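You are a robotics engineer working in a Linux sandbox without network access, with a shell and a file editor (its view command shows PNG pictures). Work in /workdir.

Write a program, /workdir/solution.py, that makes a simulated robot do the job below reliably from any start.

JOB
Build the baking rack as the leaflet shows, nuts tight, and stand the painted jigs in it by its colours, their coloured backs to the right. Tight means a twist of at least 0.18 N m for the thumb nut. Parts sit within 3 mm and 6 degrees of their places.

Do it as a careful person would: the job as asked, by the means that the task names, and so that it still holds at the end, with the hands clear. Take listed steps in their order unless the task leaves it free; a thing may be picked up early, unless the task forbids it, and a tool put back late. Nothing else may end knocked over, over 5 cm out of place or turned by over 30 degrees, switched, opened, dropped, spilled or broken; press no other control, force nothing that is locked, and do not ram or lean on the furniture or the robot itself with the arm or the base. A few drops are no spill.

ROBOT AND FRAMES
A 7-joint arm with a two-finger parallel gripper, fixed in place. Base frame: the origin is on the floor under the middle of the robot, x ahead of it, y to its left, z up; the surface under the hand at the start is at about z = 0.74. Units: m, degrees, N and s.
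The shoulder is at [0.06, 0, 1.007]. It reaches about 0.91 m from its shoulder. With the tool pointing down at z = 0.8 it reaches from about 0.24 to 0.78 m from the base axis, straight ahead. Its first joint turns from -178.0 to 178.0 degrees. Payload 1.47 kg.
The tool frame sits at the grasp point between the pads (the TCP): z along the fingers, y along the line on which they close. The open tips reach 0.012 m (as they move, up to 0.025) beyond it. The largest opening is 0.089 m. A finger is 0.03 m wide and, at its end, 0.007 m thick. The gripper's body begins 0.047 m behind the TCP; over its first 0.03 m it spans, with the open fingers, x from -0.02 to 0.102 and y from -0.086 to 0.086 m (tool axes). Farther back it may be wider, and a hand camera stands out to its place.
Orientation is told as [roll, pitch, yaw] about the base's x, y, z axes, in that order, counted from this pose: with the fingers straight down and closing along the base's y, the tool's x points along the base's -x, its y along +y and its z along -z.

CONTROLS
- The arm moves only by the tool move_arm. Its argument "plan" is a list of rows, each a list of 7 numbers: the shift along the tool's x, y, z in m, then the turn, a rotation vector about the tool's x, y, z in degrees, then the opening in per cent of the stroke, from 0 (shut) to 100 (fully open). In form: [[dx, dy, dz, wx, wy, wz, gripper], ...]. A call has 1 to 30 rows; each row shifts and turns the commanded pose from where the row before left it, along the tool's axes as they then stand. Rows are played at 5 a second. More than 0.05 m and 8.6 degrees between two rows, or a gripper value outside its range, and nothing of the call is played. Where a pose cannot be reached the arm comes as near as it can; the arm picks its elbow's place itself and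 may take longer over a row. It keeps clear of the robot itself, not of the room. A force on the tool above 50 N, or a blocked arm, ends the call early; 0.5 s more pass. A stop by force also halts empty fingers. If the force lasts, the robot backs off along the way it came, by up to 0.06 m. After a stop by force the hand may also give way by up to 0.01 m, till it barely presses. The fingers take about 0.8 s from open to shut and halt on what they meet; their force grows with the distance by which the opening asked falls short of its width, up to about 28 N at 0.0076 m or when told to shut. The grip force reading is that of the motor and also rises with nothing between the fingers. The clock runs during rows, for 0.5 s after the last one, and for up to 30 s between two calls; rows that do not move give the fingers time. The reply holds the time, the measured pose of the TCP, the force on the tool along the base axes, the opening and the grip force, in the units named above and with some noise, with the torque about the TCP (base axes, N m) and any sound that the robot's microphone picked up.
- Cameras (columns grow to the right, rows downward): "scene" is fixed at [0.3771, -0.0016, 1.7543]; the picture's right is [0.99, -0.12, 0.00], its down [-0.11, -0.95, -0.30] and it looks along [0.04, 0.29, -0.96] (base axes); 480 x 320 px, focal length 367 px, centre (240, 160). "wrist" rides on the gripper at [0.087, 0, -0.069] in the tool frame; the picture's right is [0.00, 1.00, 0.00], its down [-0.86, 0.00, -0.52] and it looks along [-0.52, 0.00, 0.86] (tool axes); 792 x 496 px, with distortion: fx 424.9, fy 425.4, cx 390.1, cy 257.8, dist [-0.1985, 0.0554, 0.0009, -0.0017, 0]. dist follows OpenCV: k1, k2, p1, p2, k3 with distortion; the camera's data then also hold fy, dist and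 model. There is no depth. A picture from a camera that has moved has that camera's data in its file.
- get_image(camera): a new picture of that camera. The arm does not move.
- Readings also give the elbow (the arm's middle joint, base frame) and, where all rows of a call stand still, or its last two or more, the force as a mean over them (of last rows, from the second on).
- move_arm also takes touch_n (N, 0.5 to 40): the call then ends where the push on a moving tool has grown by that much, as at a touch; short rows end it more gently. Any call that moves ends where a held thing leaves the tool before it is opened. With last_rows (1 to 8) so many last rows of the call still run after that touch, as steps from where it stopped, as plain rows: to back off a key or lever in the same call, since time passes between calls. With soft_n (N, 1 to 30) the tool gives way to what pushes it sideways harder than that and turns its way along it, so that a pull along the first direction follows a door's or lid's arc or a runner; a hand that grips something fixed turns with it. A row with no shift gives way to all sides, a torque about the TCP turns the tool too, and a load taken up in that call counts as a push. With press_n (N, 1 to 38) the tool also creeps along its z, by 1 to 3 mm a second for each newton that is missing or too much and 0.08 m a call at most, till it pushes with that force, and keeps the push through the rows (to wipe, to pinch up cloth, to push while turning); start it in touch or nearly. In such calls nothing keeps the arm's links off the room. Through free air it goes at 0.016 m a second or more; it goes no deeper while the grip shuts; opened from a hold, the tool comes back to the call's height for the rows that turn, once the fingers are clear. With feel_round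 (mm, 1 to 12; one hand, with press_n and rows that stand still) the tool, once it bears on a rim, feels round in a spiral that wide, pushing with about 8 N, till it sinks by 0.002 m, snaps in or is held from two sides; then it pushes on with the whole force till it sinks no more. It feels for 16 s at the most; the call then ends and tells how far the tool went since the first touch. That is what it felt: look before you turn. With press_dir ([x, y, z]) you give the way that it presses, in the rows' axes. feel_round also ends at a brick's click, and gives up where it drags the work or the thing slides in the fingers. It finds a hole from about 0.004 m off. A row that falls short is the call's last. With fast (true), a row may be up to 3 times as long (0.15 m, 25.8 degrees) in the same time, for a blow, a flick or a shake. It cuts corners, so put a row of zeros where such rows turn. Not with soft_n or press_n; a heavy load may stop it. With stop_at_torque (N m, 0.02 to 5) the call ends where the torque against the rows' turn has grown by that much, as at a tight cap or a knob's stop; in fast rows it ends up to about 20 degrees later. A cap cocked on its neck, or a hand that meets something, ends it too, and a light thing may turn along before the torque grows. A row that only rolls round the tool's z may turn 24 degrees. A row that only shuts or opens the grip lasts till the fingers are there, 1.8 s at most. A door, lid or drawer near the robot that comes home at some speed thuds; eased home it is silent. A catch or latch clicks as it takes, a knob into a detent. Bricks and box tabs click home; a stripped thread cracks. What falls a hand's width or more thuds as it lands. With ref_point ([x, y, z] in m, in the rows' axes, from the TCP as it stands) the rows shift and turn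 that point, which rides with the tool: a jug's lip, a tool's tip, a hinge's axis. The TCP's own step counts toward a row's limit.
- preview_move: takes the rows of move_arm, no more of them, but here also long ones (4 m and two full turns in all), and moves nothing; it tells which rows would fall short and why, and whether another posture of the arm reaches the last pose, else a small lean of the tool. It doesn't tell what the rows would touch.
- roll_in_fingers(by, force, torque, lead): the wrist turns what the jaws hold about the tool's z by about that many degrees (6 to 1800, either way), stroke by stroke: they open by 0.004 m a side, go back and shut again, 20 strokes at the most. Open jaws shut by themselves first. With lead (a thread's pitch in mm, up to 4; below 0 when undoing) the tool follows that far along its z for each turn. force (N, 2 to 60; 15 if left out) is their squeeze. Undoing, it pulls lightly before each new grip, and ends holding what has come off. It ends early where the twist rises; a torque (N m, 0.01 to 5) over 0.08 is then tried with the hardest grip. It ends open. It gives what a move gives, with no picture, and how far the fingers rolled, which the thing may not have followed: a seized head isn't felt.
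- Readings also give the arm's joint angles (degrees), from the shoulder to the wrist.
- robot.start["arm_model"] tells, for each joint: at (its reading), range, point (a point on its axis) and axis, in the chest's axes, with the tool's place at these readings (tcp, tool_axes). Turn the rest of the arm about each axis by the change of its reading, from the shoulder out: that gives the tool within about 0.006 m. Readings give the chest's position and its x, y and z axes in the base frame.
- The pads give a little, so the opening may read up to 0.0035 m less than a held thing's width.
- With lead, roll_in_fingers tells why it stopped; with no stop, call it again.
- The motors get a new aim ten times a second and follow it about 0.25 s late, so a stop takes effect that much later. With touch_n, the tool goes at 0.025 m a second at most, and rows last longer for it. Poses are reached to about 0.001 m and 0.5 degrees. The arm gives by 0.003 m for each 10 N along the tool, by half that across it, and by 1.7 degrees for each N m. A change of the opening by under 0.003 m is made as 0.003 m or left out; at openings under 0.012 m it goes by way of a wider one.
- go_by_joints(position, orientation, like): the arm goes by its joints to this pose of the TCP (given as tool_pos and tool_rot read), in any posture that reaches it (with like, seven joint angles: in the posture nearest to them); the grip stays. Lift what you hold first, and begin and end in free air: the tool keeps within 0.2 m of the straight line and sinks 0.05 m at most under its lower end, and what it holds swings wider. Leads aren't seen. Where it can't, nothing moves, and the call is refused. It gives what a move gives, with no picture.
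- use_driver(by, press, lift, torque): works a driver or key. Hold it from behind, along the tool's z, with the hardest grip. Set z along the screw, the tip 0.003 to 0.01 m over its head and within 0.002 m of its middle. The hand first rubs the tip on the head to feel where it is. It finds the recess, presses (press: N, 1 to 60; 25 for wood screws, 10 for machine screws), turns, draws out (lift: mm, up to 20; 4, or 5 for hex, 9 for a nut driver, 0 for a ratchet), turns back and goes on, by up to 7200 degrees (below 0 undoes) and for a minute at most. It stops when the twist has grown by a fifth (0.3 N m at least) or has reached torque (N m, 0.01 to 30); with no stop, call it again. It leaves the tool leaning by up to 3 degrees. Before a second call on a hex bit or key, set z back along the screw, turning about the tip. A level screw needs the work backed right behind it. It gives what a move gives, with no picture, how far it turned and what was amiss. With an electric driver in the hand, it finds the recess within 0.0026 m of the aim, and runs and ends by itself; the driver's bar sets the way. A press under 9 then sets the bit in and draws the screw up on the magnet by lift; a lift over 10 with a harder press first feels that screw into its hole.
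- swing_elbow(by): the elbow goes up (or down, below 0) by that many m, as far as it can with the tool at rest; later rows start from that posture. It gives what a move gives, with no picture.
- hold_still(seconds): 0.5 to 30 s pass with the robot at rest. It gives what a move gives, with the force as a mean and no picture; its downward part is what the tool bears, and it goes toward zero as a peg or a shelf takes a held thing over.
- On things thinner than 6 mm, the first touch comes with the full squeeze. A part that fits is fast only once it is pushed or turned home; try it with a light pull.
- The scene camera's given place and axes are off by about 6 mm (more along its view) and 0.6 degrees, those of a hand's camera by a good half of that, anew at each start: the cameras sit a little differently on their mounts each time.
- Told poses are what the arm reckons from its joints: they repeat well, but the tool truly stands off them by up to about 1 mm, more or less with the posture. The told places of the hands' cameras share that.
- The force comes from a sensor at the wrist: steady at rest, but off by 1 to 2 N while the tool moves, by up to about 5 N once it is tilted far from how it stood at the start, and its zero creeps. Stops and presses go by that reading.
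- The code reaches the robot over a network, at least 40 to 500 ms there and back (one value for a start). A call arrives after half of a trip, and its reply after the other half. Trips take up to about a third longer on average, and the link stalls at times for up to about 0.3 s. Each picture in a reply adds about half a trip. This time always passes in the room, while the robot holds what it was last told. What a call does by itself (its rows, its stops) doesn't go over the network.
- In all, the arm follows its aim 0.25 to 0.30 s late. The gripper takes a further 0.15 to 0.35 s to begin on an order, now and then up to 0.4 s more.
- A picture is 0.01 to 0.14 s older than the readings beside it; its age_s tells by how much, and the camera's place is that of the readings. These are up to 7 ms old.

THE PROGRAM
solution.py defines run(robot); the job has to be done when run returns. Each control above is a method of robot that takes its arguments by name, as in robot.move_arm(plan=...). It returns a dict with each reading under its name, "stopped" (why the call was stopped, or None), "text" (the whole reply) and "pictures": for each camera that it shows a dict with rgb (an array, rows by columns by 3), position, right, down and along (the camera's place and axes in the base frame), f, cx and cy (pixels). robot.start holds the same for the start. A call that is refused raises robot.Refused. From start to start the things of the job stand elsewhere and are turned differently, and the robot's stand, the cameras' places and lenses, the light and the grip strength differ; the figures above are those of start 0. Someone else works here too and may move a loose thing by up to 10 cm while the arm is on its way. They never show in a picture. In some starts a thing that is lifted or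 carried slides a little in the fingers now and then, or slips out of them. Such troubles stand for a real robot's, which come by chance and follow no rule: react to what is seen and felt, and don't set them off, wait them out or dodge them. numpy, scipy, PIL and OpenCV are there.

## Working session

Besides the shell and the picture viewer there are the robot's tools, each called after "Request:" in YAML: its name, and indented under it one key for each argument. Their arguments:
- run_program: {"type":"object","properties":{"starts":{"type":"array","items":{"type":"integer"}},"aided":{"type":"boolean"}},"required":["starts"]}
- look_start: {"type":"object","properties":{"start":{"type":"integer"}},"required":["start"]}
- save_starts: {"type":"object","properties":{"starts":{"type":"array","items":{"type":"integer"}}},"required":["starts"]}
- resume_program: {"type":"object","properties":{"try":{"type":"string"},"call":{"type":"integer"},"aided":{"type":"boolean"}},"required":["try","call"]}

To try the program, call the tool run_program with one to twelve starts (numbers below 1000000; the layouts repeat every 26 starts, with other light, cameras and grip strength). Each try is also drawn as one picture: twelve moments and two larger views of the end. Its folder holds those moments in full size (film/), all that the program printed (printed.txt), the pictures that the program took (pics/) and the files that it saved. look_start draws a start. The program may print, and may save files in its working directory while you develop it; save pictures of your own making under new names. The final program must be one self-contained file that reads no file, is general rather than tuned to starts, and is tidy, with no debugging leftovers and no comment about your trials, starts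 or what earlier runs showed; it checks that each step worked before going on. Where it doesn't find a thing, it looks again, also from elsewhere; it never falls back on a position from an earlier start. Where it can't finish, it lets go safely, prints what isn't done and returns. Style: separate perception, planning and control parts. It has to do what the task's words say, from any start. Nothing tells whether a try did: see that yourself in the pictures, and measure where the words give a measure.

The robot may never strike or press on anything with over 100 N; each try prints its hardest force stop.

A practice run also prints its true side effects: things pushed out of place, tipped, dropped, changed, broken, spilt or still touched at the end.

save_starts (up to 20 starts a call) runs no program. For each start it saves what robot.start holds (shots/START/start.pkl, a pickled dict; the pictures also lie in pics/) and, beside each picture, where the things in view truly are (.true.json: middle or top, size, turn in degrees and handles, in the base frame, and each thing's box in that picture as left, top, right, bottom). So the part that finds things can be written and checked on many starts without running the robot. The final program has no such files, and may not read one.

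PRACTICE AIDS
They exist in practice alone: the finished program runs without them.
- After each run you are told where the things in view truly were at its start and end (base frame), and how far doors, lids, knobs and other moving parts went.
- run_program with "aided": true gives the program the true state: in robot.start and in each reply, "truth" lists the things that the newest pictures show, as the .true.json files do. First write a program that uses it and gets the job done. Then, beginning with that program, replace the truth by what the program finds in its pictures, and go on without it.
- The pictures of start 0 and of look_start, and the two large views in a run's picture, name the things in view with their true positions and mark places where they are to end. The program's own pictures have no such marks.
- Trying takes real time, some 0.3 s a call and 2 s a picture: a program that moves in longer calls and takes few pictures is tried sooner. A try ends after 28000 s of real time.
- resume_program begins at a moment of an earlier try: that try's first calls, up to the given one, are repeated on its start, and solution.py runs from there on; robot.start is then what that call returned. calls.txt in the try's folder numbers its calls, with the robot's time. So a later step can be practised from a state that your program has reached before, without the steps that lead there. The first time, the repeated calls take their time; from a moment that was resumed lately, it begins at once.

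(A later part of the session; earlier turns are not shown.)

```bash
cd /workdir; cat src/55_grasps.py
```

```text
# ======================================================================================
# Planning: grasps, transfers and drags
# ======================================================================================

# Where the part's point may lie on the pads: across them and back from their tips, in millimetres.
PAD_POINTS = np.array([(0, 12), (0, 8), (0, 6.2), (0, 5), (0, 4)] + [
    (side * across, back) for across, back in ((6, 8), (9, 5.5), (10.5, 4.3), (11.6, 3.3), (8, 3.5))
    for side in (1, -1)])

# How much more than a part's width the fingers open, the room around them in millimetres, the cost.
FINGER_ROOM = ((4.5 * MM, 0, 2.2), (9 * MM, 0, 0.7), (9 * MM, 3, 0.0))


@dataclass
class Grasp:
    hold: np.ndarray          # the tool's pose in the frame of the part
    width: float              # of the part between the pads
    cost: float = 0.0
    square: bool = False      # along the part's axis, which passes through the TCP
    family: tuple = ()        # grasps of one family differ only by a symmetry of the part
    carried: np.ndarray = None    # the hold once the part has settled between the shut fingers

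    def __post_init__(self):
        if self.carried is None:
            self.carried = self.hold


def is_upright(thing):
    return thing.pose[2, 2] > 0.9


def settled(thing, hold):
    """The hold after the fingers have shut. A lying jig spins so that its back goes down; a round
    part is reckoned to be turned so that the fingers close along its x."""
    if thing.shape is JIG:
        return on_facet(hold, 1 if thing.pose[2, 1] > 0 else -1) if by_the_edges(hold) else hold
    return hold if thing.shape in BARS else pose(rot(Z, -heading(hold[:3, 1]))) @ hold


def pinches(thing):
    """The ways to pinch a part: its point between the pads, the line on which they close, the
    direction of the fingers at no lean, its width there, and a name."""
    shape, up = thing.shape, thing.pose[2, :3]
    if shape in BARS:
        height, width = (19, BAR_WIDTH) if shape is BAR else (12, BAR_HEIGHT)
        return [(np.array([x, 0, height]) * MM, side * Y, -Z, width * MM, (x, side))
                for x in (0, 15, -15, 30, -30, 45, -45) for side in (1, -1)]
    if shape is JIG:
        ways = []
        for name, point, across, ahead, width in (
                ("flanks", JIG_HEAD, Y, -JIG_IN_SLOT[2, :3], JIG_THICKNESS * MM),
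                ("edges", JIG_EDGES[:3, 3], JIG_EDGES[:3, 0], -JIG_EDGES[:3, 2], 21.5 * MM)):
            if abs(across @ up) < 0.6 and not is_upright(thing):
                across = unit(across - (across @ up) * up)
            along = axes_from(across, ahead)[:, 0]
            ways += [(point, side * across, along, width, (name, side)) for side in (1, -1)]
        return ways
    first = heading(up) + 90 if abs(up[2]) < 0.9999 else 0
    if shape is NUT:
        points, width = [(2.7 if up[2] > -0.9 else 1.0, -1)], NUT_WIDTH
    else:
        heights = (8.5, 6, 0) if shape is SHORT_SPACER else (17, 8, 0)
        points, width = [(end * height, -end) for height in heights for end in (1, -1)], SPACER_WIDTH
    return [(height * MM * Z, direction(first + turn), way * Z, width * MM, (height, way))
            for height, way in points for turn in range(0, 360, 15)]


def tilt_cost(drop):
    """The cost of a hand whose fingers point down by this share of their length."""
    tilt = np.degrees(np.arccos(np.clip(drop, -1, 1)))
    return np.where(tilt < 93, 0.6 * (tilt / 45) ** 2, np.inf)


def all_grasps(thing, terrain):
    """The grasps of a part at which the fingertips have room."""
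    grasps = []
    across, back = PAD_POINTS.T
    pad_costs = 0.25 * np.maximum(0, 8 - np.minimum(back, 15 - abs(across))) + 0.03 * abs(across) - 0.02 * back
    leans = (0,) if thing.shape in BARS else range(-165, 181, 15) if thing.shape is NUT else range(-105, 106, 15)
    for point, closing, ahead, width, name in pinches(thing):
        slope = np.degrees(abs(np.arcsin(np.clip(thing.pose[2, :3] @ closing, -1, 1))))
        if slope > 40:
            continue
        spots = np.column_stack([across * MM, 0 * across, fingertip(width) - back * MM])
        cost = slope / 15 + (abs(point[0]) / 0.02 if thing.shape in BARS else 0)
        cost += 3 * (name[0] == "edges" and is_upright(thing))    # it may spin either way in the fingers
        for lean in leans:
            along = rot(closing, lean) @ ahead
            drop = -thing.pose[2, :3] @ along
            if drop < 0.1:
                continue
            holds = np.tile(pose(np.column_stack([np.cross(closing, along), closing, along])), (len(spots), 1, 1))
            holds[:, :3, 3] = point - spots @ holds[0, :3, :3].T
            gaps = terrain.gaps(thing.pose @ holds, hand_between(width, width).corners, terrain.fine)
            costs = pad_costs + cost + tilt_cost(drop)
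            spin = settled(thing, holds[0]) @ inverse(holds[0])
            grasps += [Grasp(holds[k], width, costs[k], lean == 0 and across[k] == 0, (name, lean, k),
                             spin @ holds[k]) for k in np.flatnonzero(gaps > 0)]
    return grasps


def way_out(tool):
    """The direction nearest to straight up in which the open fingers slide off a part."""
    return unit(Z - tool[:3, 1] * tool[2, 1])


@dataclass
class Goal:
    """A pose for a part. It begins to go onto its studs or into its slot `depth` above that pose."""
    offset: np.ndarray        # the pose, in the frame of the base if there is one
    cost: float = 0.0
    base: Thing = None        # what it goes onto or into, other than the table
    depth: float = 0.0
    final: bool = False
    settling: np.ndarray = field(default_factory=pose)    # how the part moves on once it is let go

    @property
    def pose(self):
        return self.base.pose @ self.offset if self.base else self.offset


@dataclass
class Transfer:
    part: Thing
    grasp: Grasp
    pick: Station
    goal: Goal
    place: Station
    cost: float
    choices: list             # the goals from which the goal was chosen


@dataclass
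class Slide:
    """The hand slides a thing over the table: in a grasp, or else under the shut fingers."""
    part: Thing
    grasp: Grasp
    pick: Station
    end: np.ndarray           # the tool's pose at the end
    cost: float


@dataclass
class Roll:
    """The hand takes a fallen bar by an ear and rolls it over its lower edge, past the tipping point.
    Then it opens and draws back, so that the bar tips on until it stands."""
    part: Thing
    grasp: Grasp
    pick: Station
    rolling: list             # the tool's poses with the fingers shut
    cost: float

    ANGLE, PLAY, LIFT, RETREAT = 64, 0.009, 0.003, 0.03


@dataclass
class Tightening:
    """The hand grips a nut that is already on its stud, and runs it down."""
    part: Thing
    grasp: Grasp
    pick: Station
    goal: Goal
    cost: float = 0.0


class SlideMap:
    """The ways along which a part can be dragged. It turns only where something swings its tail round."""

    CELL, HALF, TURNS = 0.005, 38, np.arange(-105, 106, 15)

    def __init__(self, part, terrain, on_table, workable):
        self.centre, ground = part.centre, terrain.height_at(part.centre)
        steps = np.arange(-self.HALF, self.HALF + 1) * self.CELL
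        self.shifts = np.dstack([*np.meshgrid(steps, steps), np.zeros((len(steps),) * 2)])
        skin = part.skin[np.argsort(part.skin[:, 2])]
        skin = skin[np.unique(np.round(skin[:, :2] / (3 * MM)), axis=0, return_index=True)[1]]
        spots = self.centre + self.shifts
        self.hits = hits = np.array([
            (terrain.height_at(spots[:, :, None] + (skin - self.centre) @ rot(Z, turn).T)
             > np.maximum(skin[:, 2], ground) + MM).sum(axis=2) for turn in self.TURNS])
        nodes = np.arange(hits.size).reshape(hits.shape)
        self.start = nodes[len(self.TURNS) // 2, self.HALF, self.HALF]
        step_up = terrain.height_at(spots) - ground
        passable = ((hits <= hits.flat[self.start] + 1) & (step_up < 3 * MM) & (step_up > -0.015)
                    & (on_table(spots) | (np.linalg.norm(self.shifts, axis=2) < 0.02) & ~on_table(self.centre)))
        free = passable.any(axis=0)
        free[free] = workable(self.shifts[free])
        free[self.HALF, self.HALF] = True
        passable &= free
        froms, links = nodes[1:-1, 1:-1, 1:-1].ravel(), []
        for down, right, swing in itertools.product((-1, 0, 1), repeat=3):
            ahead = froms + down * len(steps) + right
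            tos = ahead + swing * len(steps) ** 2
            usable = passable.flat[tos] & ((swing == 0) | (hits.flat[ahead] > hits.flat[tos] + 1)
                                           & (hits.flat[ahead] > hits.flat[froms]) & (part.shape is JIG))
            efforts = np.hypot(down, right) * self.CELL * (15 + 3 * hits.flat[tos]) + 0.4 * abs(swing) + 1e-6
            links.append((efforts[usable], froms[usable], tos[usable]))
        efforts, froms, tos = map(np.concatenate, zip(*links))
        self.efforts, self.before = dijkstra(csr_matrix((efforts, (froms, tos)), (hits.size,) * 2),
                                             indices=self.start, return_predecessors=True)

    def ends(self, count):
        """Some of the nodes at which the part lies free, the nearest first."""
        _, rows, columns = np.indices(self.hits.shape)
        efforts = np.where((self.hits == 0) & (rows % 2 == 0) & (columns % 2 == 0),
                           self.efforts.reshape(self.hits.shape), np.inf).ravel()
        nodes = np.argsort(efforts)[:count]
        return nodes[np.isfinite(efforts[nodes])]

    def shift(self, node):
        return self.shifts[np.unravel_index(node, self.hits.shape)[1:]]

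    def motion(self, node):
        turn = self.TURNS[node // self.hits[0].size]
        return pose(rot(Z, turn), self.centre + self.shift(node)) @ pose(p=-self.centre)

    def first_leg(self, node):
        """The longest straight shift that keeps close to the way to this node."""
        way = [node]
        while way[-1] != self.start:
            way.append(self.before[way[-1]])
        way = self.shift(np.array(way))
        return next(end for k, end in enumerate(way)
                    if np.linalg.norm(np.cross(way[k:], unit(end)), axis=1).max() < 6 * MM)


class Planner:
    """Plans how to move one part among the other things."""

    def __init__(self, kinematics, part, others, table):
        self.part = part
        self.reach = Reach(kinematics, others, table)
        self.terrain = self.reach.terrain

    def grasps(self):
        grasps = all_grasps(self.part, self.terrain)
        for grasp in grasps:
            grasp.cost += self.tried(self.part.pose @ grasp.hold)
        return grasps

    def tried(self, tool):
        """The cost of coming at the part once more in a way that has failed."""
        return sum(1.5 * (np.abs(tool - failed)[:3, :3].max() < 0.2) for failed in self.part.failed_picks)

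    def room(self, tools, width):
        """For each pose of the tool: the cost of its want of room, and how far the fingers open."""
        costs, openings = np.full(len(tools), np.inf), np.zeros(len(tools))
        left = np.arange(len(tools))
        for play, margin, cost in FINGER_ROOM:
            left = left[self.terrain.clears(tools[left], hand_between(width, width + play, margin))]
            costs[left], openings[left] = cost, width + play
        return costs, openings

    def loaded_hand(self, grasp):
        return hand_between(grasp.width, grasp.width).holding(apply(inverse(grasp.carried), self.part.shape.skin))

    def station(self, tool, grasp, limit=np.inf):
        """The station at which the fingers take or leave the part, if it costs less than `limit`."""
        (cost,), (opening,) = self.room(tool[None], grasp.width)
        if cost >= limit or not self.reach.kinematics.postures_near(tool):
            return None
        station = self.reach.station(tool, self.loaded_hand(grasp))
        if station:
            station.cost, station.opening = station.cost + cost, opening
        return station if station and station.cost < limit else None

    def square_pick(self, limit):
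        """A grasp along the part's axis that costs less than `limit`, and its station; else None."""
        for grasp in sorted(self.grasps, key=lambda grasp: grasp.cost):
            if grasp.square and (station := self.station(self.part.pose @ grasp.hold, grasp, limit - grasp.cost)):
                return grasp, station
        return None

    def easy_to_take(self):
        """Whether the part stands upright with room for a plain grasp from above."""
        rising = self.part.pose[2, 2]
        return (rising if self.part.shape in (NUT, JIG) else abs(rising)) > 0.98 and self.square_pick(1.5)

    def placing(self, grasp, goals, limit=np.inf):
        """The best of the goals for the part in this grasp, and its station; None if none will do."""
        tools = np.array([goal.pose for goal in goals]).reshape(-1, 4, 4) @ grasp.carried
        costs = [goal.cost for goal in goals] + tilt_cost(-tools[:, 2, 2]) + 3 * np.abs(tools[:, 2, 1])
        usable = np.flatnonzero(costs < limit)
        usable = usable[self.terrain.gaps(tools[usable], hand_between(grasp.width, grasp.width).corners,
                                          self.terrain.fine) > 0]
        best, count = None, 0
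        for k in usable[np.argsort(costs[usable], kind="stable")]:
            if costs[k] >= limit - 0.1 or count >= 12:
                break
            station = self.station(tools[k], grasp, limit - costs[k])
            if station:
                station.cost += costs[k]
                best, limit = (goals[k], station), station.cost
            count += best is not None
        return best

    def transfer(self, goals, square=False, limit=12.0):
        """The cheapest transfer to one of the goals; None if none costs less than `limit`."""
        grasps = [grasp for grasp in self.grasps if grasp.square or not square]
        if not grasps or not goals:
            return None
        kinds = np.unique(np.round([[*goal.pose[2, :3], goal.cost] for goal in goals], 2), axis=0)
        drops = -np.array([grasp.carried[:3, 2] for grasp in grasps]) @ kinds[:, :3].T
        rest = (tilt_cost(drops) + kinds[:, 3]).min(axis=1)
        best, placings, count = None, {}, 0
        for k in np.argsort(rest + [grasp.cost for grasp in grasps], kind="stable"):
            grasp = grasps[k]
            if grasp.cost + rest[k] >= limit - 0.15 or count >= 40:
                break
            if grasp.family in placings:
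                rest[k] = placings[grasp.family][1].cost if placings[grasp.family] else np.inf
            if grasp.cost + rest[k] >= limit:
                continue
            pick = self.station(self.part.pose @ grasp.hold, grasp, limit - grasp.cost - rest[k])
            if not pick:
                continue
            if grasp.family not in placings:
                placings[grasp.family] = self.placing(grasp, goals, limit - grasp.cost)
            count += best is not None
            if placings[grasp.family]:
                goal, place = placings[grasp.family]
                if grasp.cost + pick.cost + place.cost < limit:
                    limit = grasp.cost + pick.cost + place.cost
                    best = Transfer(self.part, grasp, pick, goal, place, limit, goals)
        return best

    def roll(self, place):
        """The best roll of a fallen bar that lies at this place; None if there is no room for one."""
        landing = place @ pose(p=-(BAR_HEIGHT + BAR_WIDTH) / 2 * MM * Y)
        if place[2, 2] < 0.995 or self.terrain.gaps(landing[None], BAR.skin[::7], self.terrain.coarse)[0] < -2 * MM:
            return None
        edge, width = pose(p=-BAR_HEIGHT / 2 * MM * Y), EAR_THICKNESS * MM
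        rolled = np.array([place @ edge @ pose(rot(X, share * Roll.ANGLE), share ** 3 * Roll.LIFT * Z) @ inverse(edge)
                           for share in np.linspace(0, 1, 8)])
        hand, rolls = hand_between(width, width + Roll.PLAY), []
        for end, side in itertools.product((1, -1), repeat=2):
            hold = pose(axes_from(-Z, side * X), np.array([end * 115, 9, 34]) * MM)
            rolling = rolled @ hold
            away = rolling[-1] @ pose(p=-Roll.RETREAT * Z)
            if self.terrain.clears(np.array([*rolling, away]), hand, -2 * MM).all():
                pick = self.reach.station(rolling[0], hand)
                if pick and all(self.reach.follows(pick, tool, hand) for tool in (rolling[-1], away)):
                    pick.opening = width + Roll.PLAY
                    effort = min([option[0] for option in self.reach.kinematics.postures_near(away)] + [9])
                    rolls.append(Roll(self.part, Grasp(hold, width), pick, list(rolling),
                                      pick.cost + self.tried(rolling[0]) + effort))
        return min(rolls, key=lambda roll: roll.cost, default=None)

    def presses(self):
        """The poses in which the shut fingers bear on the top of the part, their costs and, where
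        they bear with an edge, its direction."""
        skin = self.part.skin
        near = skin[np.linalg.norm((skin - self.part.centre)[:, :2], axis=1) < 8 * MM]
        top = near[near[:, 2] > near[:, 2].max() - 0.4 * MM].mean(axis=0)
        bearings = [(np.eye(3), (x, y), 0.08 * abs(x) + 0.15 * abs(y), 0 * X)
                    for x in (0, 6, -6, 10, -10) for y in (0, 3, -3)]
        for lean in (15, -15, 30, -30, 45, -45):
            side = np.sign(lean)
            bearings += [(rot(Y, lean), (-15 * side, 0), 0.5 + abs(lean) / 60, Y),
                         (rot(X, lean), (0, 7.6 * side), 0.7 + abs(lean) / 60, X)]
        tools, costs, edges = [], [], []
        for (lean, spot, cost, edge), yaw in itertools.product(bearings, range(0, 360, 15)):
            axes = rot(Z, yaw) @ TOOL_DOWN @ lean
            tools.append(pose(axes, top - axes @ (spot[0] * MM, spot[1] * MM, fingertip(0))))
            costs.append(cost + self.tried(tools[-1]))
            edges.append(axes @ edge)
        return np.array(tools), np.array(costs), np.array(edges)

    def backed(self, tools, direction):
        """The presses, set back so that the part, which lags in a drag, stays under the fingers."""
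        back = 5 + 3.5 * direction @ self.part.pose[:3, 2] if self.part.shape is JIG else 3
        return pose(p=-back * MM * direction) @ tools

    def can_press(self, tools):
        usable = self.reach.overstretch(tools) < 0.02
        usable[usable] = self.terrain.clears(tools[usable], hand_between(0, 0))
        return usable

    def workable(self, tools, shifts):
        """For each shift of the part, whether one of the presses has room there."""
        left = np.arange(len(shifts))
        for tool in tools:
            moved = np.tile(tool, (len(left), 1, 1))
            moved[:, :3, 3] += shifts[left]
            left = left[~self.can_press(moved)]
        return ~np.isin(np.arange(len(shifts)), left)

    def awkwardness(self, motions):
        """How hard the part is to pinch after each of the motions."""
        bare = all_grasps(self.part, Terrain([], self.terrain.height_at(self.part.centre), np.zeros(3)))
        if not bare:
            bare = [Grasp(inverse(self.part.pose) @ pose(TOOL_DOWN, self.part.centre + 0.03 * Z), 0.03)]
        samples = {grasp.family[:2]: grasp for grasp in sorted(bare, key=lambda grasp: -grasp.cost)}
        costs = []
        for grasp in sorted(samples.values(), key=lambda grasp: grasp.cost)[:14]:
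            tools = motions @ self.part.pose @ grasp.hold
            costs.append(np.minimum(self.room(tools, grasp.width)[0], 6) + 100 * self.reach.overstretch(tools))
        return np.min(costs, axis=0) + 2 * np.minimum(costs, 2).mean(axis=0)

    def drag(self, on_table):
        """The next straight drag on the best way to where the part is easier to pinch, or None."""
        presses, press_costs, edges = self.presses()
        usable = self.can_press(presses)
        if not usable.any():
            return None
        samples = np.vstack([presses[usable][::usable.sum() // 12 + 1], presses[::7]])
        slides = SlideMap(self.part, self.terrain, on_table, functools.partial(self.workable, samples))
        ends = slides.ends(1500)
        here, *there = self.awkwardness(np.array([np.eye(4), *map(slides.motion, ends)]))
        costs = np.where(np.array(there) < here - 0.5, there + slides.efforts[ends], np.inf)
        best, legs = None, []
        for k in np.argsort(costs)[:400]:
            limit = best.cost if best else np.inf
            leg = slides.first_leg(ends[k]) if costs[k] < limit else 0 * Z
            if leg.any() and all(distance(leg, other) > 0.012 for other in legs):
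                legs.append(leg)
                totals = costs[k] + press_costs + 1.2 * np.abs(edges @ unit(leg))
                best = self.drag_along(leg, np.vstack([self.backed(presses, unit(leg)), presses]),
                                       np.concatenate([totals, totals + 2]), limit) or best
        return best

    def drag_along(self, leg, tools, costs, limit):
        """The best drag along the leg, or part of it, with one of the presses."""
        hand, best = hand_between(0, 0), None
        usable = costs < limit
        usable[usable] = self.can_press(tools[usable])
        if not usable.any():
            return None
        tools, costs = tools[usable], costs[usable]
        left, shares = np.arange(len(tools)), np.zeros(len(tools))
        for share in np.linspace(0, 1, int(np.linalg.norm(leg) / 0.006) + 2)[1:]:
            left = left[self.terrain.clears(pose(p=share * leg) @ tools[left], hand)]
            shares[left] = share
        costs += 4 * (1 - shares) + ~self.terrain.clears(tools, hand_between(0, 0, 3))
        costs[(shares < 1) & (shares * np.linalg.norm(leg) < 0.02)] = np.inf
        for press in np.argsort(costs)[:40]:
            if costs[press] >= limit:
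                break
            station, end = self.reach.station(tools[press], hand), shifted(tools[press], shares[press] * leg)
            if station and costs[press] + station.cost < limit and self.reach.follows(station, end, hand):
                limit = costs[press] + station.cost
                best = Slide(self.part, None, station, end, limit)
        return best
```

```bash
cd /workdir; cat src/57_moves.py
```

```text
# ======================================================================================
# Planning: the job and its next move
# ======================================================================================

@dataclass(eq=False)
class Place:
    """Where a part belongs, in the frame of the stand."""
    name: str
    shape: Shape
    pose: np.ndarray
    depth: float
    colour: str = ""
    part: Thing = None        # the part that has been built in here

    def takes(self, thing):
        return thing.shape is self.shape and thing.colour == self.colour and not thing.built_in


ROWS = {"rear": (36, LONG_SPACER, ("blue", "bronze", "pink", "bronze", "blue")),
        "front": (-36, SHORT_SPACER, ("bronze", "green", "pink", "green", "bronze"))}
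STUD_STUB = 20                # how far a stud stands out of its spacer, in millimetres
SLOT_DEPTH = 0.0245
THREAD_START = 0.006          # a nut stands this much above its place before it is turned


def leaflet_steps():
    """The places of the parts, step by step as the leaflet shows them."""
    def at(x, y, z):
        return pose(p=np.array([x, y, z]) * MM)

    spacers, bars, nuts, jig_rows = [], [], [], []
    for row, (y, spacer, colours) in ROWS.items():
        seat = PLATE_HEIGHT + spacer.length
        top = seat + EAR_THICKNESS
        for side, x in (("left", -STUD_X), ("right", STUD_X)):
            spacers.append(Place(f"{row} {side} spacer", spacer, at(x, y, seat - spacer.length / 2),
                                 (spacer.length + STUD_STUB) * MM))
            nuts.append(Place(f"{row} {side} nut", NUT, at(x, y, top + NUT_HEIGHT / 2),
                              (STUD_STUB - EAR_THICKNESS) * MM))
        bars.append(Place(f"{row} bar", BAR, at(0, y, top - BAR_HEIGHT), STUD_STUB * MM))
        jig_rows.append([Place(f"{row} jig {k + 1} ({colour})", JIG, at(x, y, top) @ JIG_IN_SLOT,
                               SLOT_DEPTH, colour) for k, (x, colour) in enumerate(zip(BAR_SLOTS, colours))])
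    return [spacers, bars, nuts, *jig_rows]


def turned_about(place, step=15):
    return [place @ pose(rot(Z, angle)) for angle in range(0, 360, step)]


def into_slot(mouth, cost, base, final=False):
    return Goal(mouth @ JIG_ENTERING, cost, base, SLOT_DEPTH, final, inverse(JIG_ENTERING) @ JIG_IN_SLOT)


def final_goals(place, stand):
    """The poses in which a part can be left at its place. A spacer slides the last way by itself."""
    if place.shape is JIG:
        return [into_slot(place.pose @ inverse(JIG_IN_SLOT), 0, stand, final=True)]
    if place.shape in (BAR, NUT):
        return [Goal(offset, 0, stand, place.depth, final=True)
                for offset in turned_about(place.pose, 180 if place.shape is BAR else 15)]
    seats = turned_about(place.pose) + turned_about(place.pose @ pose(rot(X, 180)))
    return [Goal(shifted(seat, fall * Z), 70 * fall, stand, place.depth - fall, True, pose(p=-fall * seat[2, :3]))
            for fall in (0, 0.01, 0.02) for seat in seats]


def slot_goals(scene, steps, part):
    """The free slots in which a jig can wait to be gripped anew: in the holder or, the wrong way
    round, in the finished rack."""
    mouths = [(mouth, 1.5, base) for base, mouth in scene.slots() if base.shape is HOLDER]
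    places = list(itertools.chain(*steps))
    if all(place.part for place in places if place.shape is not JIG):
        mouths += [(place.pose @ inverse(JIG_IN_SLOT) @ pose(rot(Z, 180)), 2.5, scene.stand)
                   for place in places if place.shape is JIG]
    others = np.vstack([thing.skin for thing in scene.others(part) if thing.shape in SMALL_PARTS] + [Z[None]])
    goals = []
    for mouth, cost, base in mouths:
        x, y, z = apply(inverse(base.pose @ mouth), others).T / MM
        if not ((np.abs(x + 5) < 20) & (np.abs(y) < 12) & (z > -20) & (z < 80)).any():
            goals.append(into_slot(mouth, cost, base))
    return goals


def resting_poses(part):
    """How a part can be set down on the table: its turn, and the cost of going on from there."""
    tilt = angle_between(part.pose[:3, 2], Z)
    if part.shape in BARS:
        return [(np.eye(3), 1.5)]
    if part.shape is JIG:
        as_it_lies = [(part.pose[:3, :3], 7.0)] if abs(tilt - 90) < 30 else []
        aslant = [(rot(axis, angle), 10) for axis in (X, Y) for angle in (60, -60)]    # on its hook, to tip over
        return as_it_lies + [(turn, 7.2) for turn in resting_turns(JIG)] + aslant
    if part.shape is NUT:
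        costs = {round(tilt): 7 + max(0, tilt - 90) / 22, 0: 1.5, 46: 3.5, 90: 5.5, 105: 6.5}
    else:
        costs = {round(tilt): 7, 0: 1.5, 180: 1.5, 90: 4.5}
    return [(rot(X, side * angle), cost) for angle, cost in costs.items() for side in (1, -1)[:2 if angle % 180 else 1]]


def gap_to_stand(place, points):
    """How far the points lie outside the outline of the stand at this place."""
    return (np.abs(apply(inverse(place), points)[:, :2]) - STAND.boxes[0][1][:2]).max(axis=1)


def table_goals(scene, planner):
    """Free places on the table, within easy reach, where a part can wait to be gripped anew."""
    shape, shoulder = planner.part.shape, planner.reach.kinematics.shoulder
    steps = np.arange(-0.4, 0.4, 0.01)
    spots = np.dstack([*np.meshgrid(steps, steps), np.zeros((len(steps),) * 2)]).reshape(-1, 3)
    spots = spots + (*scene.stand.pose[:2, 3], scene.table)
    taken = ((planner.terrain.coarse[planner.terrain.cells(spots)] > scene.table + MM) | ~scene.on_table(spots)
             | ~scene.in_work_area(spots) | (gap_to_stand(scene.stand.pose, spots) < 0.03)
             | (np.linalg.norm(spots - scene.stand.centre, axis=1) > 0.31))
    room = cv2.distanceTransform(np.uint8(~taken).reshape(len(steps), -1), cv2.DIST_L2, 5).ravel() * 0.01
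    brinks = np.maximum(0, 0.08 - scene.table_map.at(spots))
    scores = (np.minimum(room, 0.09) - 0.7 * brinks
              - 0.2 * np.abs(np.linalg.norm((spots - shoulder)[:, :2], axis=1) - 0.46))
    scores[(room < 0.025) | (np.linalg.norm(spots - planner.part.centre, axis=1) < 0.03)] = -1
    goals = []
    for rank in range(120 if shape in BARS else 3):
        spot, brink = spots[scores.argmax()], brinks[scores.argmax()]
        if scores.max() <= -1:
            break
        scores[np.linalg.norm(spots - spot, axis=1) < (0.018 if shape in BARS else 0.07)] = -1
        for turn, cost in resting_poses(planner.part):
            skin = shape.skin @ turn.T
            middle = turn @ (JIG_HEAD / 2 if shape is JIG else np.zeros(3))
            rest = pose(turn, (*-middle[:2], -skin[:, 2].min()))
            for yaw in range(0, 360, 15 if cost < 2 else 30):
                goal = flat_pose(*spot, yaw) @ rest
                awkward = abs(goal[:3, 2] @ unit((spot - shoulder) * (1, 1, 0)))
                if (planner.terrain.gaps(goal[None], shape.skin[::7], planner.terrain.coarse)[0] > -MM
                        and scene.on_table(apply(goal, 0.5 * shape.skin[::70])).all()):
                    shut_in = shape is JIG and gap_to_stand(scene.stand.pose, apply(goal, JIG.wire)).min() < 0.033
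                    goals.append(Goal(goal, cost + 0.2 * min(rank, 5) + awkward + 30 * brink + 2 * shut_in))
    return goals


def dearer(goals, extra):
    return [replace(goal, cost=goal.cost + extra) for goal in goals]


def misfit(part, place, stand):
    """How far a part is from sitting at a place, as a share of what is allowed."""
    seat = stand.pose @ place.pose
    relative = inverse(seat) @ part.pose
    if part.shape is JIG:
        return max(distance(part.centre, apply(seat, JIG_HEAD)) / (3.5 * MM), angle_between(relative[:3, 2], Z) / 7,
                   angle_between(relative[:3, 0], X) / 30)
    if part.shape is BAR:
        ends = apply(relative, np.outer((-1, 1), STUD_X * MM * X))
        return max(np.linalg.norm(np.abs(ends) - STUD_X * MM * X, axis=1).max() / (2.2 * MM),
                   angle_between(relative[:3, 2], Z) / 8)
    axis = relative[:3, 2] * (1 if part.shape is NUT else np.sign(relative[2, 2]))
    return max(np.linalg.norm(relative[:3, 3]) / (2.6 * MM), angle_between(axis, Z) / 12)


def seated(part, place, stand):
    """The pose of a part that sits exactly at the place, the way round that it now is."""
    turns = [np.eye(3)] if part.shape is JIG else [np.eye(3), rot(Z, 180)]
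    return min((stand.pose @ place.pose @ pose(turn) for turn in turns), key=lambda seat: turn_between(seat, part.pose))


class Strategy:
    """Chooses the next move that brings a part nearer to its place."""

    GOOD_ENOUGH, TOO_DEAR = 2.5, 20
    DRAG_COST = 6.5
    LONGEST_PULL = 0.042      # of the stand, from where it first stood

    def __init__(self, kinematics, scene, steps):
        self.kinematics, self.scene, self.steps = kinematics, scene, steps
        self.stand_at_first = scene.stand.pose

    def planner(self, part):
        return Planner(self.kinematics, part, self.scene.others(part), self.scene.table)

    def loose(self):
        return [thing for thing in self.scene.things if thing.shape in PART_COUNTS and not thing.built_in]

    def next_move(self, places):
        """The next move toward filling the open places of one step; None if there is none."""
        if places[0].shape is BAR:                # the near bar goes first: it is the stand's handle
            places = [min(places, key=lambda place: distance(self.spot(place), self.kinematics.shoulder))]
        return (self.clear_the_stand() or self.pull_the_stand() or self.finish_nut(places) or self.advance(places)
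                or self.stand_bar_up() or self.clear_the_way(places))

    def stand_bar_up(self):
        """A roll of a bar that has fallen on its side, or else a move to where there is room for that."""
        for bar in self.scene.all(FALLEN_BAR):
            planner = self.planner(bar)
            roll = planner.roll(bar.pose)
            if roll and roll.cost < 6:
                return roll
            goals = [replace(goal, cost=other.cost) for goal in table_goals(self.scene, planner)
                     if (other := planner.roll(goal.pose))]
            return planner.transfer(goals, True, roll.cost - 1 if roll else self.TOO_DEAR) or roll
        return None

    def spot(self, place):
        return apply(self.scene.stand.pose, place.pose[:3, 3])

    def parts_for(self, places):
        return [part for part in self.loose() if any(place.takes(part) for place in places)]

    def on_stud(self, nut, place):
        x, y, z = apply(inverse(self.scene.stand.pose @ place.pose), nut.centre)
        return nut.shape is place.shape is NUT and is_upright(nut) and np.hypot(x, y) < 3 * MM and z < THREAD_START + 2 * MM

    def finish_nut(self, places):
        """A nut that is on its stud is run down or, if it will not take the thread, taken off again."""
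        for nut, place in itertools.product(self.loose(), places):
            if self.on_stud(nut, place):
                nut.pose = pose(p=(*self.spot(place)[:2], nut.pose[2, 3]))
                planner = self.planner(nut)
                if nut.idle_runs > 1 and distance(nut.centre, self.spot(place)) > THREAD_START - 2 * MM:
                    return planner.transfer(table_goals(self.scene, planner), True)
                if pick := planner.square_pick(1.5) or planner.square_pick(6):
                    return Tightening(nut, *pick, final_goals(place, self.scene.stand)[0])
        return None

    def advance(self, places):
        """The best move of a part for one of the places: into it, or else to where it is easier to take."""
        stand, best = self.scene.stand, None
        parts = [part for part in self.parts_for(places)
                 if not any(self.on_stud(part, place) for place in itertools.chain(*self.steps))]
        parts.sort(key=lambda part: (len(part.failed_picks) + part.doubts // 2 + (part.quality < GOOD_FIT - 0.1),
                                     -part.handled * is_upright(part), not is_upright(part),
                                     distance(part.centre, stand.centre)))
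        for part in parts:
            planner = self.planner(part)
            goals = [goal for place in places if place.takes(part) for goal in final_goals(place, stand)]
            best = planner.transfer(goals, part.shape in (NUT, BAR), best.cost if best else self.TOO_DEAR) or best
            if (not best or best.cost > self.GOOD_ENOUGH) and not planner.easy_to_take():
                best = self.aside(planner, best.cost if best else self.TOO_DEAR) or best
            if best and best.cost <= self.GOOD_ENOUGH + 3 * (part.shape is JIG):
                break
        return best

    def aside(self, planner, limit):
        """The best move that leaves the part in a slot or on the table, easier to take than now."""
        part, best = planner.part, None
        again = 2.0 * part.handled                # moves that led nowhere make further ones dearer

        def bound():
            return best.cost if best else limit

        def rising(place):
            return place[2, 2] if part.shape is NUT else abs(place[2, 2])

        if part.shape is JIG:
            goals = slot_goals(self.scene, self.steps, part)
            best = planner.transfer(dearer(goals, again * is_upright(part)), limit=limit)
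        if part.shape is not JIG or not is_upright(part):
            goals = [replace(goal, cost=goal.cost + again * (rising(goal.pose) < rising(part.pose) + 0.2))
                     for goal in table_goals(self.scene, planner)]
            best = planner.transfer(goals, limit=bound()) or best
            if part.shape in SMALL_PARTS and bound() > self.DRAG_COST + again + 1:
                drag = planner.drag(self.scene.on_table)
                if drag and drag.cost + self.DRAG_COST + again < bound():
                    best = replace(drag, cost=drag.cost + self.DRAG_COST + again)
        return best

    def first_aside(self, parts):
        return next(filter(None, (self.aside(self.planner(part), self.TOO_DEAR) for part in parts)), None)

    def clear_the_stand(self):
        """A move of a loose part that lies on the stand, or so near that the rack would shut it in."""
        stand, places = self.scene.stand, list(itertools.chain(*self.steps))
        room = 0.03 if not any(place.part for place in places) else 0
        return self.first_aside(
            part for part in self.loose() if part.shape is not BAR and part.handled < 4
            and not (part.shape is JIG and is_upright(part)) and not any(self.on_stud(part, place) for place in places)
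            and gap_to_stand(stand.pose, part.skin).min() < room * (part.shape is JIG)
            and all(misfit(part, place, stand) > 2 for place in places if place.takes(part)))

    def clear_the_way(self, places):
        """A move of a loose thing that lies next to one of the places, or next to a part for them."""
        parts = self.parts_for(places)
        spots = [part.centre for part in parts] + [self.spot(place) for place in places]
        gaps = {thing: min(distance(thing.centre, spot) for spot in spots) + 0.015 * thing.handled
                for thing in self.loose() if thing not in parts}
        return self.first_aside(thing for thing in sorted(gaps, key=gaps.get) if gaps[thing] < 0.1)

    def overreach(self, place):
        studs = apply(place, [(x * MM, row[0] * MM, 0) for x in (-STUD_X, STUD_X) for row in ROWS.values()])
        return np.linalg.norm((studs - self.kinematics.shoulder)[:, :2], axis=1).max() - EASY_REACH

    def pull_the_stand(self):
        """If its studs are hard to reach, a slide of the stand toward the robot, held by a bar."""
        stand, scene = self.scene.stand, self.scene
        bars = [bar for bar in scene.all(BAR) if bar.built_in]
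        if not bars or stand.handled >= 3 or self.overreach(stand.pose) < 6 * MM:
            return None
        obstacles = [(thing.skin[thing.skin[:, 2] < scene.table + 0.01], 30 if thing.shape in SMALL_PARTS else 300)
                     for thing in scene.others(stand) if not thing.built_in]
        obstacles = [(near, weight) for points, weight in obstacles
                     if len(near := thinned(points[gap_to_stand(stand.pose, points) < 0.08], 3 * MM))]

        def cost(end):
            pushed = sum(weight * max(0, 3 * MM - gap_to_stand(end, points).min()) for points, weight in obstacles)
            return (pushed + 300 * max(0, self.overreach(end)) + 10 * distance(end[:3, 3], stand.centre)
                    + 0.04 * turn_between(end, stand.pose))

        steps = np.arange(-0.042, 0.043, 0.006)
        ends = [self.stand_at_first @ flat_pose(x, y, 0, turn) for x in steps for y in steps
                for turn in range(-15, 16, 3) if np.hypot(x, y) <= self.LONGEST_PULL]
        end = min((end for end in ends if self.overreach(end) < self.overreach(stand.pose) - 4 * MM),
                  key=cost, default=None)
        planner = self.planner(min(bars, key=lambda bar: distance(bar.centre, self.kinematics.shoulder)))
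        pick = end is not None and (planner.square_pick(1.5) or planner.square_pick(6))
        return Slide(planner.part, *pick, end @ inverse(stand.pose) @ pick[1].tool, 0) if pick else None
```

```bash
cd /workdir; for s in 222 224 780024; do echo "=== $s"; grep -E "PLAN|!!|SEARCH" runs/026_start$s/trace.txt | awk '$1>1350' | sed -E "s/ jig@/@/; s/ pad\[.*//; s/\(\(//; s/'//g; s/ PLAN//; s/Trouble //" | cut -c1-130 | uniq -f2 -c | sed 's/^ *//' | head -70; done
```

```text
=== 222
1 1360 162   !! approach Stale 
1 1372 165 1 front right nut :: nut@[54.6, -167.5, 7.7] up-1.00 q0.78 T60>15/10.3 1.0, -1), -120)
1 1423 170 1 front right nut :: nut@[-10.4, -174.1, 12.9] up-0.84 q0.56 T42>15/8.0 2.7, -1), -105)
1 1474 174 1 front right nut :: nut@[-54.6, -166.7, 7.8] up1.00 q0.84 F1>1/-0.0 2.7, -1), 0)
1 1677 178 5 rear jig 1 :: blue@[-203.0, -13.9, 67.1] up0.99 q0.60 F1>3/0.1 flanks, -1), 0)
1 1723 182 4 rear jig 1 :: bronze@[-202.4, -105.8, 67.2] up0.99 q0.51 F1>3/0.1 flanks, -1), 0)
1 1772 187 3 rear jig 1 :: bronze@[-246.8, -106.3, 67.0] up0.99 q0.25 F1>3/0.1 flanks, -1), 0)
1 1819 196 2 rear jig 1 :: blue@[-129.2, -173.5, 6.2] up0.01 q0.85 S15>74/6.3 edges, -1), 75)
1 1876 200 2 rear jig 1 :: blue@[-20.5, -36.4, 78.3] up0.99 q0.32 F1>3/0.2 flanks, 1), 0)
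1 1879 200   !! approach Stale 
1 1884 203 2 rear jig 1 :: blue@[-20.7, -36.3, 78.3] up0.99 q0.35 F1>3/0.2 flanks, 1), 0)
1 1889 203   !! approach Stale 
1 1894 207 2 rear jig 1 :: blue@[-20.5, -36.1, 78.2] up0.99 q0.34 F1>3/0.2 flanks, 1), 0)
1 1917 208   !! transfer the blue jig slipped out of the fingers
1 1967 224 SEARCH lost 0
1 1967 228 2 rear jig 1 :: pink@[54.6, -115.2, 6.1] up-0.01 q0.75 S15>74/6.6 edges, -1), 75)
1 2031 232 2 rear jig 1 :: pink@[-20.4, -36.1, 78.2] up0.99 q0.29 F1>3/0.2 flanks, -1), 0)
1 2082 242 1 rear jig 1 :: blue@[-10.6, -12.7, 13.9] up0.02 q0.24 drag99/15.9
1 2118 248 1 rear jig 1 :: None
1 2178 268 SEARCH lost 0
1 2178 271 1 rear jig 1 :: None
1 2248 287 SEARCH lost 0
1 2248 290 1 rear jig 1 :: None
1 2304 303 SEARCH lost 0
1 2304 305 1 rear jig 1 :: None
1 2362 317 SEARCH lost 0
1 2362 320 1 rear jig 1 :: None
1 2429 333 SEARCH lost 0
1 2429 336 1 rear jig 1 :: None
1 2491 349 SEARCH lost 0
1 2491 352 1 rear jig 1 :: None
1 2553 364 SEARCH lost 0
1 2553 366 1 rear jig 1 :: None
1 2614 378 SEARCH lost 0
1 2614 379 5 front jig 1 :: green@[-202.8, -60.2, 67.1] up0.99 q0.51 F1>3/0.1 flanks, -1), 0)
1 2665 400 4 front jig 1 :: pink@[-283.4, -168.5, 6.0] up-0.04 q0.61 drag10/8.6
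1 2710 420 4 front jig 1 :: bronze@[-265.5, 68.6, 6.4] up0.02 q0.44 drag28/8.9
1 2757 428 4 front jig 1 :: bronze@[-288.0, 68.1, 6.0] up-0.00 q0.65 H31>59/5.1 edges, -1), 60)
1 2815 433 4 front jig 1 :: bronze@[-217.9, 33.5, 66.8] up0.99 q0.46 F1>3/0.1 flanks, -1), 0)
1 2870 451 3 front jig 1 :: pink@[-282.6, -160.7, 6.0] up-0.03 q0.76 drag10/9.1
1 2912 462 3 front jig 1 :: pink@[-286.6, -155.0, 6.1] up-0.03 q0.76 H47>44/8.2 edges, 1), -45)
1 2941 463   !! transfer the pink jig slipped out of the fingers
1 2955 482 3 front jig 1 :: pink@[-269.6, -158.5, 6.0] up-0.01 q0.70 drag30/10.0
1 3002 500 3 front jig 1 :: pink@[-286.9, -176.9, 6.0] up-0.01 q0.78 T1>5/9.0 edges, 1), -90)
1 3061 505 3 front jig 1 :: pink@[73.4, -167.7, 6.1] up-0.02 q0.81 H31>59/5.2 edges, -1), 60)
1 3115 510 3 front jig 1 :: pink@[-217.6, 31.7, 66.6] up0.99 q0.49 F1>3/0.1 flanks, -1), 0)
1 3163 524 2 front jig 1 :: green@[-269.8, 23.1, 6.1] up0.01 q0.86 drag36/9.8
1 3202 534 2 front jig 1 :: green@[-304.1, 17.5, 6.2] up0.01 q0.80 H31>59/5.0 edges, -1), 60)
1 3260 538 2 front jig 1 :: green@[-217.5, 33.1, 66.8] up0.99 q0.45 F1>3/0.1 flanks, -1), 0)
1 3315 548 1 front jig 1 :: bronze@[-267.5, -65.4, 6.0] up-0.01 q0.71 drag36/10.2
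1 3349 558 1 front jig 1 :: bronze@[-296.1, -56.8, 6.1] up-0.01 q0.71 T1>5/8.7 edges, 1), -90)
1 3399 563 1 front jig 1 :: bronze@[73.3, -167.6, 6.1] up0.02 q0.73 H29>59/4.8 edges, -1), 60)
1 3419 564   !! transfer the bronze jig slipped out of the fingers
1 3430 567 1 front jig 1 :: bronze@[61.6, -178.9, 6.2] up0.00 q0.76 H30>59/4.9 edges, -1), 60)
1 3488 571 1 front jig 1 :: bronze@[-217.7, 32.3, 66.7] up0.99 q0.47 F1>3/0.1 flanks, -1), 0)
=== 224
1 1351 142 3 rear jig 1 :: blue@[-235.8, -251.7, 6.7] up0.08 q0.79 H26>59/5.4 edges, -1), 60)
1 1406 148 3 rear jig 1 :: blue@[-178.7, -125.8, 67.3] up0.99 q0.39 F2>3/0.1 flanks, -1), 0)
1 1413 149   !! approach Stale 
1 1418 153 3 rear jig 1 :: blue@[-178.8, -126.3, 67.6] up0.99 q0.39 F1>3/0.1 flanks, -1), 0)
1 1424 153   !! approach Stale 
1 1465 166 SEARCH lost 1
1 1465 167 3 rear jig 1 :: blue@[-178.7, -125.8, 67.6] up0.99 q0.43 F1>3/0.1 flanks, -1), 0)
1 1513 171 2 rear jig 1 :: pink@[99.6, -184.4, 6.2] up0.00 q0.59 H30>59/5.8 edges, -1), 60)
1 1564 175 2 rear jig 1 :: pink@[-178.8, -125.0, 67.7] up0.99 q0.40 F1>3/0.1 flanks, -1), 0)
1 1640 190 SEARCH lost 1
1 1640 190 1 rear jig 1 :: None
2 1680 201 SEARCH lost 1
1 1720 212 1 rear jig 1 :: None
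2 1755 225 SEARCH lost 1
1 1794 237 1 rear jig 1 :: None
2 1831 252 SEARCH lost 1
1 1872 269 1 rear jig 1 :: None
2 1920 283 SEARCH lost 1
1 1957 297 1 rear jig 1 :: None
2 2000 309 SEARCH lost 1
1 2037 323 1 rear jig 1 :: None
2 2078 338 SEARCH lost 1
1 2122 349 1 rear jig 1 :: None
2 2155 362 SEARCH lost 1
1 2196 374 1 rear jig 1 :: None
1 2237 386 SEARCH lost 1
1 2237 386 5 front jig 1 :: green@[-208.9, -79.5, 67.1] up0.99 q0.52 F1>3/0.2 flanks, -1), 0)
1 2285 392 4 front jig 1 :: green@[-253.8, -33.0, 67.4] up0.99 q0.59 F1>3/0.2 flanks, -1), 0)
1 2330 411 3 front jig 1 :: bronze@[-139.1, -110.3, 6.6] up0.04 q0.64 F28>59/8.9 edges, -1), -60)
1 2399 425 2 front jig 1 :: bronze@[-283.2, 8.9, 6.3] up0.02 q0.42 drag22/9.2
1 2436 438 2 front jig 1 :: bronze@[-304.6, 2.4, 6.3] up0.02 q0.59 H14>74/8.3 edges, -1), 75)
1 2502 443 2 front jig 1 :: bronze@[-178.7, -126.6, 66.0] up0.99 q0.43 F1>3/0.1 flanks, -1), 0)
1 2550 455 1 front jig 3 :: pink@[-262.9, -203.9, 6.5] up-0.03 q0.85 drag20/9.2
1 2584 458 1 front jig 3 :: pink@[-273.2, -212.2, 6.3] up-0.03 q0.68 H47>44/7.4 edges, 1), -45)
1 2636 462 1 front jig 3 :: pink@[-208.6, -125.1, 66.3] up0.99 q0.51 F1>3/0.1 flanks, -1), 0)
1 2739 490 SEARCH lost 1
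1 2739 490 1 rear jig 1 :: None
2 2778 503 SEARCH lost 1
1 2816 517 1 rear jig 1 :: None
2 2860 531 SEARCH lost 1
1 2904 546 1 rear jig 1 :: None
2 2942 559 SEARCH lost 1
1 3004 581 1 rear jig 1 :: None
2 3040 594 SEARCH lost 1
1 3077 605 1 rear jig 1 :: None
2 3114 618 SEARCH lost 1
1 3150 629 1 rear jig 1 :: None
1 3192 642 SEARCH lost 1
=== 780024
1 1406 128 5 rear jig 1 :: blue@[-214.4, 5.0, 66.2] up0.99 q0.54 F1>3/0.1 flanks, 1), 0)
1 1458 134 4 rear jig 2 :: bronze@[-204.6, -86.7, 67.2] up0.99 q0.48 F2>3/0.3 flanks, 1), 0)
1 1508 139 3 rear jig 3 :: bronze@[-253.3, -45.4, 66.5] up0.99 q0.28 F1>3/0.2 flanks, 1), 0)
1 1557 144 2 rear jig 3 :: pink@[-267.1, -196.1, 5.5] up-0.02 q0.64 H32>59/5.1 edges, -1), 60)
1 1614 148 2 rear jig 3 :: pink@[-175.3, -83.8, 65.9] up0.99 q0.32 F1>3/0.1 flanks, -1), 0)
1 1670 151 1 rear jig 5 :: blue@[-147.1, -168.5, 5.9] up0.01 q0.55 H61>29/5.8 edges, 1), -30)
1 1725 156 1 rear jig 5 :: blue@[-201.7, -131.0, 66.5] up0.99 q0.48 F1>3/0.2 flanks, 1), 0)
1 1777 161 5 front jig 1 :: green@[-209.0, -41.0, 66.9] up0.99 q0.29 F1>3/0.2 flanks, 1), 0)
1 1830 166 4 front jig 1 :: bronze@[-248.9, -91.1, 66.6] up0.99 q0.46 F3>3/0.3 flanks, 1), 0)
1 1883 180 3 front jig 3 :: green@[-293.6, 26.5, 5.5] up-0.01 q0.74 drag58/10.8
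1 1925 186 3 front jig 3 :: green@[-303.2, -29.7, 5.5] up0.01 q0.73 H15>74/5.8 edges, -1), 75)
1 1993 190 3 front jig 3 :: green@[-218.4, -87.2, 66.0] up0.99 q0.32 F1>3/0.1 flanks, -1), 0)
1 2046 200 2 front jig 3 :: bronze@[-296.4, 98.2, 5.3] up-0.00 q0.71 drag58/12.1
1 2084 206 2 front jig 3 :: bronze@[-307.2, 39.4, 5.4] up0.02 q0.69 H14>74/6.2 edges, -1), 75)
1 2148 210 2 front jig 3 :: bronze@[-218.6, -88.0, 66.0] up0.99 q0.30 F1>3/0.1 flanks, -1), 0)
1 2201 219 1 front jig 3 :: pink@[-233.5, 92.0, 5.5] up-0.00 q0.16 drag40/14.3
1 2238 226 1 front jig 3 :: pink@[-270.7, 75.8, 6.7] up0.01 q0.53 drag92/15.7
1 2278 233 1 front jig 3 :: pink@[-182.0, 93.9, 5.6] up0.01 q0.66 drag16/14.3
1 2314 240 1 front jig 3 :: pink@[-166.4, 85.2, 5.5] up0.00 q0.81 drag5/14.7
1 2347 246 1 front jig 3 :: pink@[-166.6, 85.9, 5.5] up0.01 q0.76 drag5/15.4
1 2382 253 1 front jig 3 :: pink@[-167.7, 87.3, 5.6] up0.01 q0.81 drag5/15.4
1 2454 266 SEARCH lost 0
1 2454 269 1 front jig 3 :: pink@[-168.9, 88.1, 5.8] up0.01 q0.82 drag10/16.2
1 2533 281 SEARCH lost 0
1 2533 286 1 front jig 3 :: pink@[-160.4, 99.9, 5.6] up-0.01 q0.76 drag27/17.8
1 2557 287   !! drag the fingers did not come to bear on the pink jig
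1 2614 296 SEARCH lost 0
1 2614 300 1 front jig 3 :: pink@[-160.3, 91.2, 5.9] up-0.00 q0.78 drag10/17.5
1 2684 310 SEARCH lost 0
1 2684 314 1 front jig 3 :: pink@[-167.4, 69.0, 6.5] up-0.07 q0.59 drag14/19.0
1 2758 324 SEARCH lost 0
1 2758 328 1 front jig 3 :: pink@[-168.7, 82.4, 5.8] up0.01 q0.70 drag10/18.1
1 2833 339 SEARCH lost 0
1 2833 342 1 front jig 3 :: pink@[-161.5, 89.5, 5.9] up-0.00 q0.80 drag16/19.4
1 2904 350 SEARCH lost 0
1 2904 354 1 front jig 3 :: None
2 2962 364 SEARCH lost 0
1 3000 375 1 front jig 3 :: pink@[-154.1, 107.2, 6.0] up-0.02 q0.65 drag10/19.9
1 3076 385 SEARCH lost 0
1 3076 390 1 front jig 3 :: None
2 3140 409 SEARCH lost 0
1 3183 423 1 front jig 3 :: None
2 3238 435 SEARCH lost 0
1 3277 447 1 front jig 3 :: None
2 3331 457 SEARCH lost 0
1 3373 471 1 front jig 3 :: None
2 3431 483 SEARCH lost 0
1 3492 506 1 front jig 3 :: None
```

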